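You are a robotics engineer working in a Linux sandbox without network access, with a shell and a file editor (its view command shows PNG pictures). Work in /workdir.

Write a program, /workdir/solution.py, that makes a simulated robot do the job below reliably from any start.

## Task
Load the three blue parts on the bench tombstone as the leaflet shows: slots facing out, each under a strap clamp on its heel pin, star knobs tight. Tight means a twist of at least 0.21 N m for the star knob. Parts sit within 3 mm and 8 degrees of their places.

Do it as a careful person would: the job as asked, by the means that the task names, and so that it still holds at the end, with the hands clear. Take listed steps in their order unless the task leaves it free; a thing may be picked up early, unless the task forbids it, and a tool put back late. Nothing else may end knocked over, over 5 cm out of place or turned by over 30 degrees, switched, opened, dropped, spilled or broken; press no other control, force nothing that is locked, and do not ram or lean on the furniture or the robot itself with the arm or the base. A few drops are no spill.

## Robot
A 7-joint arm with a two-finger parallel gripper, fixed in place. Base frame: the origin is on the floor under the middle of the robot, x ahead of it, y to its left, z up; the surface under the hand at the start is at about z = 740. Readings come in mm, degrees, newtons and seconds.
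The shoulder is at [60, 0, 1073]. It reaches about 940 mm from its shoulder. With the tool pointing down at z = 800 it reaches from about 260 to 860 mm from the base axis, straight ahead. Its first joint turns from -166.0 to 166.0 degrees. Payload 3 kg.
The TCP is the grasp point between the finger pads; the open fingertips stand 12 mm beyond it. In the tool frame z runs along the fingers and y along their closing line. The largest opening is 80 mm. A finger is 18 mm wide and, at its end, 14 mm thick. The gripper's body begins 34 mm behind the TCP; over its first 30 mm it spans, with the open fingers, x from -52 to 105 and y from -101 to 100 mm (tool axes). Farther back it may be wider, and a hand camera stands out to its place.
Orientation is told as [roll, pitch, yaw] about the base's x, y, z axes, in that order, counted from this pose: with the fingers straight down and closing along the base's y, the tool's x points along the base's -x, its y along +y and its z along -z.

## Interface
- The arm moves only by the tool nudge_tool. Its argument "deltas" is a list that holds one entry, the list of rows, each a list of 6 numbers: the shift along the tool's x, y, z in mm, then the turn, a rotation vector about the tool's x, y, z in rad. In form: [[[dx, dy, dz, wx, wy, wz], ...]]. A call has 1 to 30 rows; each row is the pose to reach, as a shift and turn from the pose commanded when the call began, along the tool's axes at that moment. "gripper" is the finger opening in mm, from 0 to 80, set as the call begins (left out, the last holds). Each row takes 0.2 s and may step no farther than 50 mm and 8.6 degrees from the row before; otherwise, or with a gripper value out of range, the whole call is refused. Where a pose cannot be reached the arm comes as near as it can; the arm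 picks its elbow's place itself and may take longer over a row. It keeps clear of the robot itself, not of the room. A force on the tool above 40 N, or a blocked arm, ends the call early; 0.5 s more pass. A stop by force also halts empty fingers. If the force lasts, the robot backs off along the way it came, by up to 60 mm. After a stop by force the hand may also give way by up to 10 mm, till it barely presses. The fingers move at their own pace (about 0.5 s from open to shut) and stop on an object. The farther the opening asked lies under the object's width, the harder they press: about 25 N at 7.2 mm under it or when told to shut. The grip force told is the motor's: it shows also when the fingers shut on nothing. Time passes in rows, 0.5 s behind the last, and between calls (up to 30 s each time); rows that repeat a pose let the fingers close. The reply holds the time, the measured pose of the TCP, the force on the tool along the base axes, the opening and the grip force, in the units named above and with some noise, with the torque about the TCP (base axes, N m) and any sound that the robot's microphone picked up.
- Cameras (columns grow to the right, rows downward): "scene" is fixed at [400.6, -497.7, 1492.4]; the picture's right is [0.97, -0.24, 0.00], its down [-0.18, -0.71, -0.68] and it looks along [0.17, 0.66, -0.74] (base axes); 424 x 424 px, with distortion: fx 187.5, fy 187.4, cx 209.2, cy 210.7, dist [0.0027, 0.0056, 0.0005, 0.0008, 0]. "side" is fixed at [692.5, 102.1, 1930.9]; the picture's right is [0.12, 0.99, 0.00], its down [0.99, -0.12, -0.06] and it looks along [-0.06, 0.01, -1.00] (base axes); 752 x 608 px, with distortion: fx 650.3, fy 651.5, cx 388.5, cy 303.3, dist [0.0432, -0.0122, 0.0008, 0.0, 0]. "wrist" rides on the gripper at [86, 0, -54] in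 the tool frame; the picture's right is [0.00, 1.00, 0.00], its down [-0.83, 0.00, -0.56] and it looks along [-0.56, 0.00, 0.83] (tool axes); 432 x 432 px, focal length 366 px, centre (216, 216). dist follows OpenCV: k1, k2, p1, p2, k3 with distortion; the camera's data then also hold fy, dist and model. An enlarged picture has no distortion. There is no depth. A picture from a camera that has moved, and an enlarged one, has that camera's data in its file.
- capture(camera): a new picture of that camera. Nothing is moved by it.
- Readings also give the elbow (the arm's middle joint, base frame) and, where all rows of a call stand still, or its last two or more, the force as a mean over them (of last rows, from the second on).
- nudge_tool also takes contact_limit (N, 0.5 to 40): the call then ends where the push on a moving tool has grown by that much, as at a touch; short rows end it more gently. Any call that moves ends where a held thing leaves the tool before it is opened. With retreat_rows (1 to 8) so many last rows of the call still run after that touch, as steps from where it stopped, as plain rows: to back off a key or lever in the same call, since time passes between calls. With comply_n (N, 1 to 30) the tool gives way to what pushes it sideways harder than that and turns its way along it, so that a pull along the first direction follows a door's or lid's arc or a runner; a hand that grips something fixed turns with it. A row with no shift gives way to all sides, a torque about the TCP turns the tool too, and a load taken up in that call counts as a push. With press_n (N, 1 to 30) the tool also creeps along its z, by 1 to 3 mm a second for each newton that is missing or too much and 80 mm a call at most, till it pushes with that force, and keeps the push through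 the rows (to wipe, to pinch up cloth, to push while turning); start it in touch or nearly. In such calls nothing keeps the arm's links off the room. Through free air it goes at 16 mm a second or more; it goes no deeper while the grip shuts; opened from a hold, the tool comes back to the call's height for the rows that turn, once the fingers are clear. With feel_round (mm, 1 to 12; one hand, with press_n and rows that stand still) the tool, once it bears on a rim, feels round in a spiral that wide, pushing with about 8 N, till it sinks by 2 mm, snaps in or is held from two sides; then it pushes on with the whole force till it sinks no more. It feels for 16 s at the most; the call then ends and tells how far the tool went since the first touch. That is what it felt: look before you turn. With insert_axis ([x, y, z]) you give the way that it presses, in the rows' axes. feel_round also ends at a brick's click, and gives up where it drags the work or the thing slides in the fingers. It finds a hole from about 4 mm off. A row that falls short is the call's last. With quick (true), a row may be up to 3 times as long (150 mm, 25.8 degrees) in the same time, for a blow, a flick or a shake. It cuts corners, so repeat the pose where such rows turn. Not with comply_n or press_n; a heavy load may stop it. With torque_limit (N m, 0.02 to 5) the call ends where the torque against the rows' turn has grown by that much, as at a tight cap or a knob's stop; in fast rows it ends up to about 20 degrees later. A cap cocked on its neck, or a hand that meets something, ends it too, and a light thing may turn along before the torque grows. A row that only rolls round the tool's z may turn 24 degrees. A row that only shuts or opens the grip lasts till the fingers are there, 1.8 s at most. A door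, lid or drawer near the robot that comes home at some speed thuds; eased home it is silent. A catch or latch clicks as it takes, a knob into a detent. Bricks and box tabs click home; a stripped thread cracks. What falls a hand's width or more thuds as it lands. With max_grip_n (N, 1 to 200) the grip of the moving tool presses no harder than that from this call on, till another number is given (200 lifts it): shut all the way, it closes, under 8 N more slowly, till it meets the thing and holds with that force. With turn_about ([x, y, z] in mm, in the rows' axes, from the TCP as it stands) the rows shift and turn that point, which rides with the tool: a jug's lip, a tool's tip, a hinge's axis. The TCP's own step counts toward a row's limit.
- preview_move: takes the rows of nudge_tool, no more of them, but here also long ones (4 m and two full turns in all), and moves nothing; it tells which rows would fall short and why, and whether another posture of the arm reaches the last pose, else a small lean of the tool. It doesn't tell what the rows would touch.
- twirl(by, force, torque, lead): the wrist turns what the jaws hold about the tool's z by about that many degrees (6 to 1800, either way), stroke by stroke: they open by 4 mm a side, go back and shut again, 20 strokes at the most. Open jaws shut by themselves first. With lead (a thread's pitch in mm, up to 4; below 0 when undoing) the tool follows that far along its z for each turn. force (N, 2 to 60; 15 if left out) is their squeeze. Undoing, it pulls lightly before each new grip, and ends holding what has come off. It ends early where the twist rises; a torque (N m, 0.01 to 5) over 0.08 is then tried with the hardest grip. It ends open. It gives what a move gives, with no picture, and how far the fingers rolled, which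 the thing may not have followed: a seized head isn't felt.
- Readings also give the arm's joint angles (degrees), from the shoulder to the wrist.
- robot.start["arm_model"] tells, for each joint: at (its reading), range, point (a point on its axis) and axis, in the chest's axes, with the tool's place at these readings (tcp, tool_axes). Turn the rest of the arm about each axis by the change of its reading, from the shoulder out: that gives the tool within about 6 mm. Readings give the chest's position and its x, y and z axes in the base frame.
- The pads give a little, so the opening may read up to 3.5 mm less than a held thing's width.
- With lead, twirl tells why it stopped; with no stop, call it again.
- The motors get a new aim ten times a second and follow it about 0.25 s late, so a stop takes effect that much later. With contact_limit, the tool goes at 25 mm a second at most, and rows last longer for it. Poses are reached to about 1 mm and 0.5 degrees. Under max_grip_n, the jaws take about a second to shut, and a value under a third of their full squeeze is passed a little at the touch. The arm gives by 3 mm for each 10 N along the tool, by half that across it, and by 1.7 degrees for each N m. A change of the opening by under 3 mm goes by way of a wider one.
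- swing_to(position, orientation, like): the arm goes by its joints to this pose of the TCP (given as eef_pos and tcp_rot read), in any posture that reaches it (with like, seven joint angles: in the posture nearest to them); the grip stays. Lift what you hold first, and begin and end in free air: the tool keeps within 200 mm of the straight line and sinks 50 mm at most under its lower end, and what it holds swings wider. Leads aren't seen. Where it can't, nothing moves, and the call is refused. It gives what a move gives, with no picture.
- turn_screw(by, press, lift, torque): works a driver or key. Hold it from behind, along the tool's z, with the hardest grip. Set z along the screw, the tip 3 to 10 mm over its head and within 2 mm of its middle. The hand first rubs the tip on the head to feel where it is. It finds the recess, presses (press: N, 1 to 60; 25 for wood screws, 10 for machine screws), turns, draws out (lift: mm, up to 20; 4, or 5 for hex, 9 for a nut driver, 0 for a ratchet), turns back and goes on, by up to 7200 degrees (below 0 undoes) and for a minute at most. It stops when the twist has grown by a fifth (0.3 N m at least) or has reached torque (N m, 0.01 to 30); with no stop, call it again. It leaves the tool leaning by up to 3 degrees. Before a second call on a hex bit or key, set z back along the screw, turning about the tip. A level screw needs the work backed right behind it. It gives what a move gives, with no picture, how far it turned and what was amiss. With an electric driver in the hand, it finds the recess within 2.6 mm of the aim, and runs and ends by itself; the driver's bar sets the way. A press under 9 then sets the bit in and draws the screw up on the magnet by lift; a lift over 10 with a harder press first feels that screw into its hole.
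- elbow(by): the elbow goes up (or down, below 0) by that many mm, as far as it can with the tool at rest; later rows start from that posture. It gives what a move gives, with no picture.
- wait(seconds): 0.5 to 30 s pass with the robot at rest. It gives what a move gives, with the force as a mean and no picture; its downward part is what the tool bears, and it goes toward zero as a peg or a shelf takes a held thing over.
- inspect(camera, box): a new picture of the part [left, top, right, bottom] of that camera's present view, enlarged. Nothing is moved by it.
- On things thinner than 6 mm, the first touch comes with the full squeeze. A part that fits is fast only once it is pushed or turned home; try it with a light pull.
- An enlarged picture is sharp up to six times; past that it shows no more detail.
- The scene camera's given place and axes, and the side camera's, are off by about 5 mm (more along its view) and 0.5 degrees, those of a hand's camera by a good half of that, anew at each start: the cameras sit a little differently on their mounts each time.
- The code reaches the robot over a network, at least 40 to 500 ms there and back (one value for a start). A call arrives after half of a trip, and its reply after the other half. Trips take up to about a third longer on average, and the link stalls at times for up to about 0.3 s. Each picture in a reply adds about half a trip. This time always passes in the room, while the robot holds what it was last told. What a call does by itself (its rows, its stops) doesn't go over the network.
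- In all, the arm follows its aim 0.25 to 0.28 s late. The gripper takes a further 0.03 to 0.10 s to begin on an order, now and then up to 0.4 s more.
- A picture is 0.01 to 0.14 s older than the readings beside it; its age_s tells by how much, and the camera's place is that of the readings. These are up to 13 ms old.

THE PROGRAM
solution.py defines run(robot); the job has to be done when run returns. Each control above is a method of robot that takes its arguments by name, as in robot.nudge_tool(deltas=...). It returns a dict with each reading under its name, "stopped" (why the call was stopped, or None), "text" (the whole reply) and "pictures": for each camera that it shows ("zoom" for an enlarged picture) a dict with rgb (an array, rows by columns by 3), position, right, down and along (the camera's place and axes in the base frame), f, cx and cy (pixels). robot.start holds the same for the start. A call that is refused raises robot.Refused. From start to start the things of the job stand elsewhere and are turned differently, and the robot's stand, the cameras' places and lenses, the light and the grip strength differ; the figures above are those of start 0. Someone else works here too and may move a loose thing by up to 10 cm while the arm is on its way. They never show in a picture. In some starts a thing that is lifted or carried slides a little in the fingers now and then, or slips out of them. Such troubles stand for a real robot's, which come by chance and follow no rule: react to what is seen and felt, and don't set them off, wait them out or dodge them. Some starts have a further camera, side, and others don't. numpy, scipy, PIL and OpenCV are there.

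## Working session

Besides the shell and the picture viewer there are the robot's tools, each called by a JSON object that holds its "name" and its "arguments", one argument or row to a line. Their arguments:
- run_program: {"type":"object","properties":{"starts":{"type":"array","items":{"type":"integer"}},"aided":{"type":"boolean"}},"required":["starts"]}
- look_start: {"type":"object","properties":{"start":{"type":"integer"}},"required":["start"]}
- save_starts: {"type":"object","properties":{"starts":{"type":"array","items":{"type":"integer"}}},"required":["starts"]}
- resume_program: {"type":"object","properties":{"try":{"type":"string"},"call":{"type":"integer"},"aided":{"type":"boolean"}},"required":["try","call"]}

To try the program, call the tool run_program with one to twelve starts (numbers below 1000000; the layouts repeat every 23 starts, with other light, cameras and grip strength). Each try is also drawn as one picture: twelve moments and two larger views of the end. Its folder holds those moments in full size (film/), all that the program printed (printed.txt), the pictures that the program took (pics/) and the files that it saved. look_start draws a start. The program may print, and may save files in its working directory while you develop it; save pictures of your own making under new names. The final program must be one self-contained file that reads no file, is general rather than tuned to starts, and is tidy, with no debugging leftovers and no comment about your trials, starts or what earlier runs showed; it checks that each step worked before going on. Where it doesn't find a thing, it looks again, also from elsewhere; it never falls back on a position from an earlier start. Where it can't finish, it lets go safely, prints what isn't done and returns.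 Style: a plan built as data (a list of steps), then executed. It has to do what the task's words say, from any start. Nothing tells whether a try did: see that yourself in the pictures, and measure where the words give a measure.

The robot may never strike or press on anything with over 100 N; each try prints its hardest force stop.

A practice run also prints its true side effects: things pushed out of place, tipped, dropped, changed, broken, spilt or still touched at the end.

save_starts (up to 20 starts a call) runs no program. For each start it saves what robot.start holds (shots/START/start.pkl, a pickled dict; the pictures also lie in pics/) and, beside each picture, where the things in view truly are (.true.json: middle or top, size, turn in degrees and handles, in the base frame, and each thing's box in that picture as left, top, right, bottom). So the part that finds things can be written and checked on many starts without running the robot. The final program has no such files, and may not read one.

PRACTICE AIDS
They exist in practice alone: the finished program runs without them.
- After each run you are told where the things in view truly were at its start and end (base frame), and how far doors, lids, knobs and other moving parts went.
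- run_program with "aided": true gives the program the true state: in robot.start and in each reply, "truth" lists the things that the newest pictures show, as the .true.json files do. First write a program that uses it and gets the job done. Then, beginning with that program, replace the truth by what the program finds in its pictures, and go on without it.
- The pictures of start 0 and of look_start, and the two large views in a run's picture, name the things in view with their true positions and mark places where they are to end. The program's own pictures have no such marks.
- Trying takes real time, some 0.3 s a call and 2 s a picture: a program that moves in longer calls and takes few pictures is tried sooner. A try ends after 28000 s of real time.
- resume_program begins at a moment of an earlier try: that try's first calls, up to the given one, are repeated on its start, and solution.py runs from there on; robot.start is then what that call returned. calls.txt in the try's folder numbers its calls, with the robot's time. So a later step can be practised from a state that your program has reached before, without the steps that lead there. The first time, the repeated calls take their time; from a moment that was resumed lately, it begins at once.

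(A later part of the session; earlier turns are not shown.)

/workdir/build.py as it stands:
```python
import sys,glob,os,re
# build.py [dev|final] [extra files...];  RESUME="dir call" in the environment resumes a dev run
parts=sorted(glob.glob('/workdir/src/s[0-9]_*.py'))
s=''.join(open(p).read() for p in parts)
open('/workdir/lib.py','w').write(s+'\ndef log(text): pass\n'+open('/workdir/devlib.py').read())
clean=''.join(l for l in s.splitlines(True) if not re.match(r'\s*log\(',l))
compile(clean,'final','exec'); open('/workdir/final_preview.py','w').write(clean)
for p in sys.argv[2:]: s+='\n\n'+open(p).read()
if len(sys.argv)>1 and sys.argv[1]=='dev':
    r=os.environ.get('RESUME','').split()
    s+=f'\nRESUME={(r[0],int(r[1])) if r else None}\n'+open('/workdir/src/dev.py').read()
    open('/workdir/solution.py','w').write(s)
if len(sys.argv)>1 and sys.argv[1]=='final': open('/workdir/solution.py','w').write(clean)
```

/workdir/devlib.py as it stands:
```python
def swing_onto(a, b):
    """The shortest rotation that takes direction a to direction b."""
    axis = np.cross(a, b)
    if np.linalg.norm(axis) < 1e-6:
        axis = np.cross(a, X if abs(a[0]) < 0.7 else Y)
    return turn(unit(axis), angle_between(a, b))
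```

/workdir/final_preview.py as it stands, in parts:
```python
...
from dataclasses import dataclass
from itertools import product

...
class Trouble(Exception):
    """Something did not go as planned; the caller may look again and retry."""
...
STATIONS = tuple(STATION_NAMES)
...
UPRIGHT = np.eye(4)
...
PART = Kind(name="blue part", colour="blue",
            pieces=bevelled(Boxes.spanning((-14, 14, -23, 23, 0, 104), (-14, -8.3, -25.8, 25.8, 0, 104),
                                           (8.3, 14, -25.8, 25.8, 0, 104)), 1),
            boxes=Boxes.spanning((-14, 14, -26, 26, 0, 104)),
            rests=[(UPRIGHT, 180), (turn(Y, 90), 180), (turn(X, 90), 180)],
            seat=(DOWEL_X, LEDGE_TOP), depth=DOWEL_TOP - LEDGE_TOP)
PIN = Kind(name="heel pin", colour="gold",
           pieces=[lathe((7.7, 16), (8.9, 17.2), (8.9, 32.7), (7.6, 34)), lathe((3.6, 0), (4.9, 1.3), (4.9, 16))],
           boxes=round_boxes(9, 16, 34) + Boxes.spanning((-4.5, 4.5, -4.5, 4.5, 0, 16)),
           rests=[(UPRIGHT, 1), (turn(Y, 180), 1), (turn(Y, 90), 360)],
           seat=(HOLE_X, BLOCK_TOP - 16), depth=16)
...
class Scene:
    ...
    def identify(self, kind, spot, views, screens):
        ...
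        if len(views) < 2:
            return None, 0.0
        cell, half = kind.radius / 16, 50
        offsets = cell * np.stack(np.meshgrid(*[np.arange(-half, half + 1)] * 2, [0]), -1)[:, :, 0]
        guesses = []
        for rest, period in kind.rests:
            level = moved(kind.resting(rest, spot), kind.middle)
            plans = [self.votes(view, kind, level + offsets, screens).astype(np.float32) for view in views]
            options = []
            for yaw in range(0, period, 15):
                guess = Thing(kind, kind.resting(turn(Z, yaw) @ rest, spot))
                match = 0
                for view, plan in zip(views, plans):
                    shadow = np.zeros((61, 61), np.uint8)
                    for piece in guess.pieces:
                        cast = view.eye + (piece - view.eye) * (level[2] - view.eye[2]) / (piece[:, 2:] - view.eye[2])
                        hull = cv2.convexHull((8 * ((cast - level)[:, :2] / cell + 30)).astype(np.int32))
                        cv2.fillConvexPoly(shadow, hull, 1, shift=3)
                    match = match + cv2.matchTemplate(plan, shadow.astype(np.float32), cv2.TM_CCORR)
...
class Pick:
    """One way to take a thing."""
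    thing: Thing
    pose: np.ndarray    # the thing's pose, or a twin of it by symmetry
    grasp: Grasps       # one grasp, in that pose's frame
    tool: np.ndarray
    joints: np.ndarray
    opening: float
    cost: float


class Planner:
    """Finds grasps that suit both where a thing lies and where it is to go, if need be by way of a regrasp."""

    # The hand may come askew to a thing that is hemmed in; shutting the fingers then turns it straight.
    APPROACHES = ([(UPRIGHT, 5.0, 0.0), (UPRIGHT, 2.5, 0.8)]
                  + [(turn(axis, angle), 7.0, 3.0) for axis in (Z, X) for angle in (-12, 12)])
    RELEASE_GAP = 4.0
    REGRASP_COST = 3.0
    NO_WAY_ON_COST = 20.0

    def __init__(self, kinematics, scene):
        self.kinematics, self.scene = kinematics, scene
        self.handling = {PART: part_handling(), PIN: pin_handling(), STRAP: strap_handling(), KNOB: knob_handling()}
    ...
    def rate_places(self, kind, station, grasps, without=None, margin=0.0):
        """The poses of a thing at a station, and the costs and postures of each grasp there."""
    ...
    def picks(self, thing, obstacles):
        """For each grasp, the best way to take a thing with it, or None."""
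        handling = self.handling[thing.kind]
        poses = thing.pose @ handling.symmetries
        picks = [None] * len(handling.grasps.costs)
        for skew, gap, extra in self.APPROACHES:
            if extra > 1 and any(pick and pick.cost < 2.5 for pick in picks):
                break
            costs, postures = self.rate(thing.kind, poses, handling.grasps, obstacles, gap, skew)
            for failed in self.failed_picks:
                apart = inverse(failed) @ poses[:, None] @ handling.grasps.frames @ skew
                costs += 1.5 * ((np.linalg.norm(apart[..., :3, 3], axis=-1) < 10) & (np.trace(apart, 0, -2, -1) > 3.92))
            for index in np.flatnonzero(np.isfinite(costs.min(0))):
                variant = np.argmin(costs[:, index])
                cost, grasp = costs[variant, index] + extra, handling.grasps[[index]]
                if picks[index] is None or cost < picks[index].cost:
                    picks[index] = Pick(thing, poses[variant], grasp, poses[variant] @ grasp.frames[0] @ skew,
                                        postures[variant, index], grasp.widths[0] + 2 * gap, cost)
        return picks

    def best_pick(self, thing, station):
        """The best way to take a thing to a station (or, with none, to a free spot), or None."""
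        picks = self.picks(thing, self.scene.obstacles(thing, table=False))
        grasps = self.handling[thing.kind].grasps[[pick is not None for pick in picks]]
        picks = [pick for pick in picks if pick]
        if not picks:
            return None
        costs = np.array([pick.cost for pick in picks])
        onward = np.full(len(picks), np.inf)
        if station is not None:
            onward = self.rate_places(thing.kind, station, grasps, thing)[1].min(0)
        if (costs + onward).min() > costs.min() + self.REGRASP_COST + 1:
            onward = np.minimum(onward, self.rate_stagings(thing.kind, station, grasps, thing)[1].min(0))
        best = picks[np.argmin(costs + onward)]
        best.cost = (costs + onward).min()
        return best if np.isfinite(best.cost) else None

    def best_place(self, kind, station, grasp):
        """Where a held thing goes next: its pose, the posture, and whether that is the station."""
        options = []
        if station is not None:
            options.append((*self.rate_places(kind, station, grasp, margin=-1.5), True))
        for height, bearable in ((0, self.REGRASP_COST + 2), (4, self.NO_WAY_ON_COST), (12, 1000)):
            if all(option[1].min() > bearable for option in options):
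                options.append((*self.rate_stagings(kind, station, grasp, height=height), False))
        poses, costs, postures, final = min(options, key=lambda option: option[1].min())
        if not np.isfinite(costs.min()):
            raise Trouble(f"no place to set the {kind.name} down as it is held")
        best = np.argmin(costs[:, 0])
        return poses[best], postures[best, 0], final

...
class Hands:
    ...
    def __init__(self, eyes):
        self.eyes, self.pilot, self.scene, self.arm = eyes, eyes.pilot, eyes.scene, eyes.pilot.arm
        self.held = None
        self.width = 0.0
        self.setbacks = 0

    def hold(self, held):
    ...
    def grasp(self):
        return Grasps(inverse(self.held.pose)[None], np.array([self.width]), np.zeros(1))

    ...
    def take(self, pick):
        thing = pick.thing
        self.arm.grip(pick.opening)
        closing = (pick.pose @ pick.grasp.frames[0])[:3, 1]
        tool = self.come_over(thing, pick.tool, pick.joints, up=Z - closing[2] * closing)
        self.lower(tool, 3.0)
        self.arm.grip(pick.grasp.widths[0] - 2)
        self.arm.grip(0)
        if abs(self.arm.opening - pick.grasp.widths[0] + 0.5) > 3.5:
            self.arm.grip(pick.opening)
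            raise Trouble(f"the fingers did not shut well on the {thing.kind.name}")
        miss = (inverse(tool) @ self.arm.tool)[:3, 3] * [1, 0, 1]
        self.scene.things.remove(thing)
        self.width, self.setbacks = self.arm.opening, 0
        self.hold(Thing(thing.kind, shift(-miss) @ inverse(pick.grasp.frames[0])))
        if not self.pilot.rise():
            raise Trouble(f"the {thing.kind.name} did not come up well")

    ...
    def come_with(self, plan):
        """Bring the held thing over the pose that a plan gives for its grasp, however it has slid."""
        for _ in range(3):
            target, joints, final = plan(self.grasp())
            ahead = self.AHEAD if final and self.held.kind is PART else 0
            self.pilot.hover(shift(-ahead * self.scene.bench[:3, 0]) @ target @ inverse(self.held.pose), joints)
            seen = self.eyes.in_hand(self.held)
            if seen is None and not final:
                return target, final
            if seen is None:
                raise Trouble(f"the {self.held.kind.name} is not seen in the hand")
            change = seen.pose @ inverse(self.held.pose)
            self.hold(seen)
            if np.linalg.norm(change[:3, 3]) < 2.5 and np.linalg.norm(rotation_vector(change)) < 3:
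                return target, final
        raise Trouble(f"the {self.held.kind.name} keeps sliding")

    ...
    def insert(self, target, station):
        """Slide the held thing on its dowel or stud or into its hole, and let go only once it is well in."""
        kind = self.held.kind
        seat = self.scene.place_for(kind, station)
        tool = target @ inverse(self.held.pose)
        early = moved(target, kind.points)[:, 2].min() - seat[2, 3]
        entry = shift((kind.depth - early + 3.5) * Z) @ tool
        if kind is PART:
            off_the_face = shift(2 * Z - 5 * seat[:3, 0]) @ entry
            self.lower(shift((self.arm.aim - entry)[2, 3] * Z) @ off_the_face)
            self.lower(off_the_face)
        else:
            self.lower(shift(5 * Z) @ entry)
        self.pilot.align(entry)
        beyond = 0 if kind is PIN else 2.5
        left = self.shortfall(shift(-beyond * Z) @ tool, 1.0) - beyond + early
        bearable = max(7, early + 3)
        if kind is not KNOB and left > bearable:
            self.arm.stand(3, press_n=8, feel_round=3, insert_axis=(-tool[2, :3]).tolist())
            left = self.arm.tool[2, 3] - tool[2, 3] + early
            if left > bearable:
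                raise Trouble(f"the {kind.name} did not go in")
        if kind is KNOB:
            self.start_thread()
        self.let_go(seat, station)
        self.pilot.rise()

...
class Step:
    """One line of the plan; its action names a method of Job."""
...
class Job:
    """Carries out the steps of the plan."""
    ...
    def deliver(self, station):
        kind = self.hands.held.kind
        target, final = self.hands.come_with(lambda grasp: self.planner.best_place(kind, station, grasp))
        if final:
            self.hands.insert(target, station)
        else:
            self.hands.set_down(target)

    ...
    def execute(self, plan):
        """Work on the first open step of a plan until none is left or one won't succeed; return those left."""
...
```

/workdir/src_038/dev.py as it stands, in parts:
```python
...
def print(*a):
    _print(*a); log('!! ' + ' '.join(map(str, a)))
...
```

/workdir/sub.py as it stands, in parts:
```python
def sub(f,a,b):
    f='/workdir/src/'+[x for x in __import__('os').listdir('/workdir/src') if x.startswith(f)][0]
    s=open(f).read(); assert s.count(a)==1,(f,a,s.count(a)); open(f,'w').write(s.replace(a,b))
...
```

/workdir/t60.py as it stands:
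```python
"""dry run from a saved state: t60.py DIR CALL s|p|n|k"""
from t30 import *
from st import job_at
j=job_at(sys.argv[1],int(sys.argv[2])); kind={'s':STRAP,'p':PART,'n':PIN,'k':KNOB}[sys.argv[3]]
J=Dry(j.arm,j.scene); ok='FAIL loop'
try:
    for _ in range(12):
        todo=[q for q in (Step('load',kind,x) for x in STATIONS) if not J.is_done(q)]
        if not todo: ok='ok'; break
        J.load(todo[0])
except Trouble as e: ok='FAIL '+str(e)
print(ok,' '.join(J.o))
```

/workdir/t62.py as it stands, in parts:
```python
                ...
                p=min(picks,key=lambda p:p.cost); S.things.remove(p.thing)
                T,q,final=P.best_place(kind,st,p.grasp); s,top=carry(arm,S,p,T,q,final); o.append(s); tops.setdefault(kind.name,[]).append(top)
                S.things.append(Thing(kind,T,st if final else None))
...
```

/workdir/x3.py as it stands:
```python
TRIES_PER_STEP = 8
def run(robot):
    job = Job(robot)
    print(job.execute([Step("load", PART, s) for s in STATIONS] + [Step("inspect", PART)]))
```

View /workdir/v/t33.png

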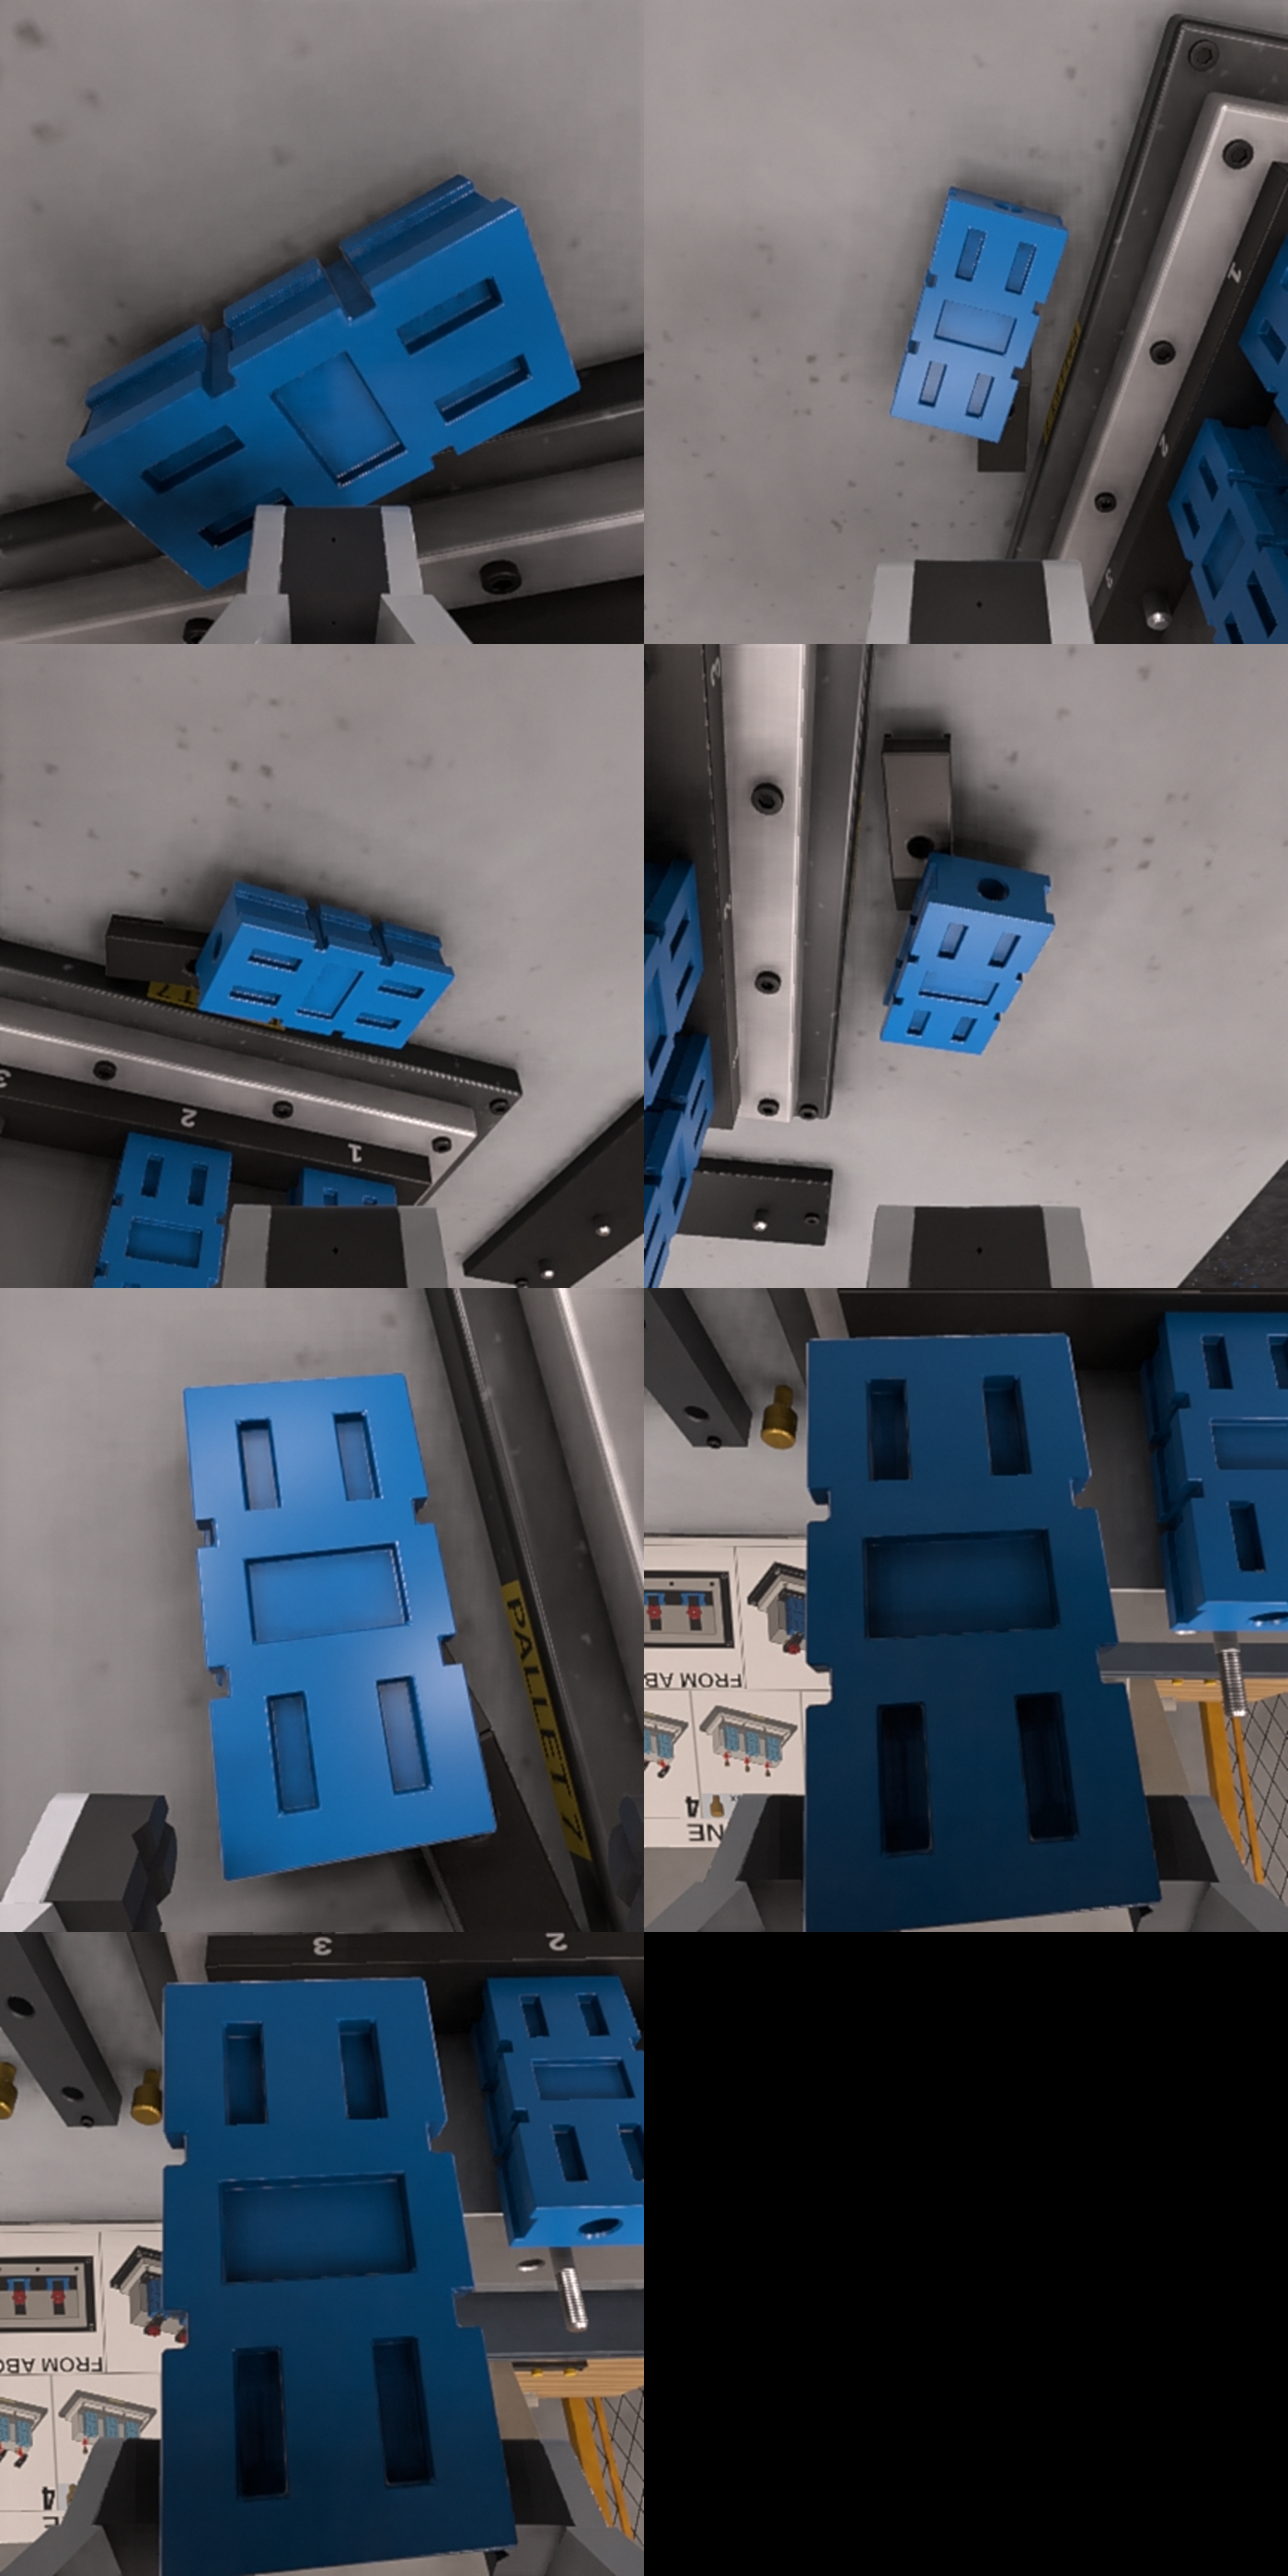

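```bash
cd /workdir && export OMP_NUM_THREADS=1 OPENBLAS_NUM_THREADS=1 && cat > t64.py <<'E'
import sys,glob,re,numpy as np
L={};S={};W={}
for run in sys.argv[1:]:
    for d in sorted(glob.glob(f'runs/{run}_start*/')):
        kind=None; lines=open(d+'log.txt').read().splitlines()
        for i,l in enumerate(lines):
            m=re.match(r'\s+(blue part|heel pin|strap clamp|star knob) at ',l)
            if m: kind=m.group(1)
            m=re.match(r'\s+firm ([-\d.]+)',l)
            if m: S.setdefault(kind,[]).append((max(float(m.group(1)),float(lines[i+1].split()[1])),d[5:-1]))
            m=re.match(r'\s+(felt: )?left ([-\d.]+)',l)
            if m and not m.group(1): L.setdefault(kind,[]).append((float(m.group(2)),d[5:-1]))
            m=re.match(r'\s+gripped ([\d.]+)',l)
            if m: W.setdefault(kind,[]).append(float(m.group(1)))
for k in L:
    print(k,len(L[k]),'lowest left',[x for x,_ in sorted(L[k])[:10]],'\n   lowest shares',[x for x,_ in sorted(S[k])[:10]], '\n   widths',dict(zip(*[a.tolist() for a in np.unique(np.round(np.array(W[k])*2)/2,return_counts=True)])))
E
python3 t64.py 031 032 033 036 037 038
```

```text
blue part 214 lowest left [-2.8, -1.5, -1.0, -0.9, -0.9, -0.8, -0.8, -0.8, -0.7, -0.7] 
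   lowest shares [0.49, 0.65, 0.67, 0.73, 0.77, 0.82, 0.83, 0.83, 0.83, 0.83] 
   widths {27.5: 10, 28.0: 29, 51.5: 95, 52.0: 179, 52.5: 1}
heel pin 207 lowest left [0.8, 0.9, 1.2, 1.3, 1.3, 1.3, 1.3, 1.4, 1.4, 1.5] 
   lowest shares [0.0, 0.0, 0.0, 0.0, 0.0, 0.0, 0.0, 0.0, 0.0, 0.0] 
   widths {16.5: 58, 17.0: 177, 17.5: 18, 19.0: 1, 33.0: 2}
strap clamp 207 lowest left [-1.3, -1.0, -1.0, -0.9, -0.9, -0.8, -0.8, -0.8, -0.7, -0.7] 
   lowest shares [0.0, 0.44, 0.47, 0.65, 0.67, 0.68, 0.7, 0.71, 0.74, 0.75] 
   widths {25.5: 92, 26.0: 127}
star knob 208 lowest left [-1.5, -1.5, -1.4, -1.3, -1.3, -1.2, -1.2, -1.2, -1.2, -1.1] 
   lowest shares [0.29, 0.34, 0.41, 0.53, 0.53, 0.62, 0.68, 0.69, 0.7, 0.7] 
   widths {21.0: 1, 30.0: 10, 30.5: 220, 31.0: 37, 31.5: 8}
```

```bash
cd /workdir && grep -l "left -2.8 early" runs/03*/log.txt; grep -B9 -A3 -h "left -2.8 early" runs/03[1-8]*/log.txt | cut -c1-150; for f in runs/03[1-8]*/log.txt; do awk -v f=$f '/ at \[/{k=$1" "$2} /^  firm/{a=$0; s=$2; getline; m=($2>s)?$2:s; if(k=="blue part" && m<0.8){print f; print a; print $0; getline; print; getline; print}}' $f; done | cut -c1-130
```

```text
runs/037_start252/log.txt
survey part [607 418 754] 90 | part [535 373 754] 90 |  pin [ 476 -266  749] 90 |  pin [ 447 -175  757] 0 |  pin [484 -48 757] 0 | lamp [ 617 -564  74
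load blue part at the middle station (143 s)
   [call 63]
  blue part at [647.4 -23.9 901. ] cost 6.8 lean 68 grasp [-1.5  0.  98.7]
  confirm 0.79 [-1.2  2.2 -0. ] 0.2
  gripped 51.9 off [ 0.2 -0.3 -0. ]
  firm 0.93 [0.38 0.08 0.33] [-0.  -0.7  0. ]
  slid 0.91 [0.84 0.06 0.36] [-0.1 -1.8 -0. ]
  entry off [ 0.2 -0.4 -0. ]
  left -2.8 early 0.0 off [ 0.2  0.1 -2.8] force [0.3, 1.5, -1.2]
load blue part at the left station (211 s)
   [call 90]
  blue part at [534.  372.8 754. ] cost 6.9 lean 30 grasp [-3.5  0.  76. ]
runs/031_start159/log.txt
  firm 0.64 [-0.06  0.45 -0.01] [-0.1 -0.1 -0. ]
  slid 0.73 [-0.78  0.54 -1.53] [-0.5  1.9 -0.1]
  entry off [-0.6 -0.2 -0. ]
  left -0.4 early 0.0 off [-0.7 -0.3 -0.4] force [-0.5, 0.8, 2.4]
runs/033_start194/log.txt
  firm 0.00 [0. 0. 0.] [-0. -0. -0.]
  slid 0.49 [-24.88   0.15  23.04] [  0.2 -11.2   0.2]
  firm 0.63 [ 0.06 -0.14  0.07] [-0.2  0.   0.1]
  slid 0.67 [-2.82 -0.04  3.88] [-0.   6.8  0.2]
runs/036_start208/log.txt
  firm 0.76 [-0.36  0.1  -0.04] [ 0. -0. -0.]
  slid 0.77 [-0.05  0.12 -0.89] [ 0.   0.1 -0.1]
  staging at [460. 270. 740.]
load blue part at the right station (231 s)
runs/037_start231/log.txt
  firm 0.65 [-0.15  0.16 -0.02] [ 0. -0. -0.]
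  slid 0.63 [-2.62  0.2   3.14] [ 0.1 -0.1 -0.1]
  staging at [460. 270. 740.]
load blue part at the right station (214 s)
```

```bash
cd /workdir && export OMP_NUM_THREADS=1 OPENBLAS_NUM_THREADS=1 && python3 - <<'E'
from sub import *
sub('s6','''    opening: float
    cost: float
''','''    opening: float
    cost: float
    askew: bool
''')
sub('s6','''    # The hand may come askew to a thing that is hemmed in; shutting the fingers then turns it straight.
''','''    # The hand may come askew to a thing that is hemmed in. It may then sit crooked, so it is set down and taken anew.
''')
sub('s6','''grasp.widths[0] + 2 * gap, cost)
''','''grasp.widths[0] + 2 * gap, cost, skew is not UPRIGHT)
''')
sub('s6','''            onward = self.rate_places(thing.kind, station, grasps, thing)[1].min(0)
''','''            onward = self.rate_places(thing.kind, station, grasps, thing)[1].min(0)
            onward[[pick.askew for pick in picks]] = np.inf
''')
sub('s6','''    def best_place(self, kind, station, grasp):''','''    def best_place(self, kind, station, grasp, askew):''')
sub('s6','''        options = []
        if station is not None:
''','''        options = []
        if station is not None and not askew:
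''')
sub('s8','''        self.width = 0.0
''','''        self.width = 0.0
        self.askew = False
''')
sub('s8','''        self.width, self.setbacks = self.arm.opening, 0
''','''        self.width, self.askew, self.setbacks = self.arm.opening, pick.askew, 0
''')
sub('s8','''            target, joints, final = plan(self.grasp())
''','''            target, joints, final = plan(self.grasp(), self.askew)
''')
sub('s8','''        kind = self.hands.held.kind
        target, final = self.hands.come_with(lambda grasp: self.planner.best_place(kind, station, grasp))
''','''        target, final = self.hands.come_with(partial(self.planner.best_place, self.hands.held.kind, station))
''')
sub('s8','''        beyond = 0 if kind is PIN else 2.5
''','''        beyond = 0 if kind is PIN else 6
''')
sub('s8','''        bearable = max(7, early + 3)
''','''        if left < -5:
            raise Trouble(f"the {kind.name} did not come to rest")
        bearable = max(7, early + 3)
''')
sub('s1','''from itertools import''','''from functools import partial
from itertools import''')
import re
for f in ('t12.py','t30.py','t62.py'):
    s=open(f).read(); s=s.replace("st,p.grasp)","st,p.grasp,p.askew)"); open(f,'w').write(s)
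open('x3.py','w').write('''TRIES_PER_STEP = 10
def run(robot):
    job = Job(robot)
    print([str(s) for s in job.execute([Step("load", PART, s) for s in STATIONS] + [Step("inspect", PART)])])
''')
E
sed -n 1,20p src/s1*.py; python3 build.py; awk 'length>120' final_preview.py; python3 t60.py runs/039_start263 97 p; python3 t60.py runs/039_start263 16 p; RESUME="runs/038_start263 224" python3 build.py dev x3.py
```

```text
"""Load three blue parts on the bench tombstone: parts, heel pins, strap clamps, star knobs.

PLAN, near the end of this file, lists the steps, and Job carries them out with the help of
  Eyes     which finds everything with the wrist camera, by fitting known shapes to its pictures,
  Planner  which chooses grasps, regrasps and drags,
  Pilot    which finds ways through free air,
  Hands    which takes things and fits them, and
  Wrist    which tightens the knobs.

Lengths are in mm and angles in degrees. A pose is a 4 x 4 matrix.
"""
from dataclasses import dataclass
from functools import partial
from itertools import product

import cv2
import numpy as np
from scipy.ndimage import map_coordinates
from scipy.spatial.transform import Rotation
Traceback (most recent call last):
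  File "/workdir/t60.py", line 4, in <module>
    j=job_at(sys.argv[1],int(sys.argv[2])); kind={'s':STRAP,'p':PART,'n':PIN,'k':KNOB}[sys.argv[3]]
  File "/workdir/st.py", line 10, in job_at
    j=Job(Rb); restore(j,S[n]); return j
  File "/workdir/lib.py", line 1873, in __init__
    self.eyes = Eyes(self.pilot)
                ~~~~^^^^^^^^^^^^
  File "/workdir/lib.py", line 1471, in __init__
    self.camera = Camera(pilot.arm)
                  ~~~~~~^^^^^^^^^^^
  File "/workdir/lib.py", line 539, in __init__
    first = arm.robot.start["pictures"]["wrist"]
            ~~~~~~~~~~~~~~~~~~~~~~~~~~~^^^^^^^^^
KeyError: 'wrist'
Traceback (most recent call last):
  File "/workdir/t60.py", line 4, in <module>
    j=job_at(sys.argv[1],int(sys.argv[2])); kind={'s':STRAP,'p':PART,'n':PIN,'k':KNOB}[sys.argv[3]]
  File "/workdir/st.py", line 10, in job_at
    j=Job(Rb); restore(j,S[n]); return j
  File "/workdir/lib.py", line 1873, in __init__
    self.eyes = Eyes(self.pilot)
                ~~~~^^^^^^^^^^^^
  File "/workdir/lib.py", line 1471, in __init__
    self.camera = Camera(pilot.arm)
                  ~~~~~~^^^^^^^^^^^
  File "/workdir/lib.py", line 539, in __init__
    first = arm.robot.start["pictures"]["wrist"]
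            ~~~~~~~~~~~~~~~~~~~~~~~~~~~^^^^^^^^^
KeyError: 'wrist'
```

{"name": "resume_program", "arguments": {
  "try": "038_start263",
  "call": 224
}}

```text
start 263: the program ran to its end; ended at 706 s after 76 calls; force stops 0; side effects: none; picture: runs/040_start263/film.png
truly, at the start (base frame, mm): blue part middle [556.0, 488.0, 792.0], turned 27.0 degrees; heel pin middle [721.0, -169.0, 757.0], turned -30.0 degrees; strap clamp middle [544.0, 92.0, 748.0], turned -170.0 degrees; blue part middle [789.0, 277.0, 792.0], turned 52.0 degrees; heel pin middle [419.0, -197.0, 757.0], turned 93.0 degrees; strap clamp middle [676.0, -271.0, 748.0], turned -61.0 degrees; blue part middle [863.0, 333.0, 766.0], turned 162.0 degrees; heel pin middle [729.0, -84.0, 757.0], turned -113.0 degrees; strap clamp middle [646.0, -437.0, 748.0], turned 95.0 degrees; star knob middle [814.0, 77.0, 750.0], turned 137.0 degrees; star knob middle [841.0, -285.0, 750.0], turned 56.0 degrees; star knob middle [810.0, -58.0, 750.0], turned 43.0 degrees
truly, at the end (base frame, mm): blue part middle [636.0, 110.0, 850.0], turned -90.0 degrees; heel pin middle [721.0, -169.0, 757.0], turned -30.0 degrees; strap clamp middle [544.0, 92.0, 748.0], turned -170.0 degrees; blue part middle [636.0, 200.0, 850.0], turned -90.0 degrees; heel pin middle [419.0, -197.0, 757.0], turned 93.0 degrees; strap clamp middle [676.0, -271.0, 748.0], turned -61.0 degrees; blue part middle [635.0, 20.0, 850.0], turned -90.0 degrees; heel pin middle [729.0, -84.0, 757.0], turned -113.0 degrees; strap clamp middle [646.0, -437.0, 748.0], turned 95.0 degrees; star knob middle [814.0, 77.0, 750.0], turned 137.0 degrees; star knob middle [841.0, -285.0, 750.0], turned 56.0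 degrees; star knob middle [810.0, -58.0, 750.0], turned 43.0 degrees
[]
```

```bash
cd /workdir; grep -v "^ *\[" runs/040_start263/log.txt | cut -c1-150 | head -60
```

```text
load blue part at the right station (532 s)
  dragging blue part by [-25.   4.   0.]
  confirm 0.80 [-1.   0.9 -0. ] -0.5
load blue part at the right station (566 s)
  blue part at [524.  127.  765.3] cost 10.9 lean 44 grasp [-3.5  0.  76. ]
  confirm 0.92 [-0.1  0.3 -0. ] -0.1
  gripped 54.2 off [-0.1 -0.5 -0.6]
  firm 0.50 [0.44 0.12 0.04] [-0.   0.   0.5]
  slid 0.70 [ 0.46  0.75 -0.84] [-0.1  3.6  2. ]
  firm 0.77 [ 0.15 -0.09  0.16] [ 0.1 -0.3 -0.5]
  slid 0.86 [0.1  0.2  0.88] [-0.3 -3.  -0. ]
  staging at [410. 330. 740.]
load blue part at the right station (628 s)
  blue part at [407.4 330.8 792. ] cost 0.6 lean 8 grasp [ 0.  0. 86.]
  confirm 0.97 [-0.2  0.2  0. ] -0.0
  gripped 51.8 off [-0.   0.5 -0.2]
  firm 0.94 [ 0.21 -0.14  0.03] [ 0.1  0.2 -0. ]
  slid 0.94 [ 0.17 -0.13  0.01] [ 0.1  0.3 -0.1]
  entry off [ 0.1  0.1 -0.2]
  left 0.2 early 0.0 off [0.1 0.2 0.2] force [0.4, -0.1, 0.3]
inspect blue part (685 s)
  blue part 0.0 0.81 [ 0.2 -0.2 -0.6] 0.0
  blue part 90.0 0.83 [ 0.5 -0.1 -0.7] -0.2
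  blue part -90.0 0.84 [-0.3 -0.3 -0.5] 0.0
!! []
```

```bash
cd /workdir && export OMP_NUM_THREADS=1 OPENBLAS_NUM_THREADS=1 && cp -r src src_040 && python3 build.py dev x4.py
```

```text
(no output)
```

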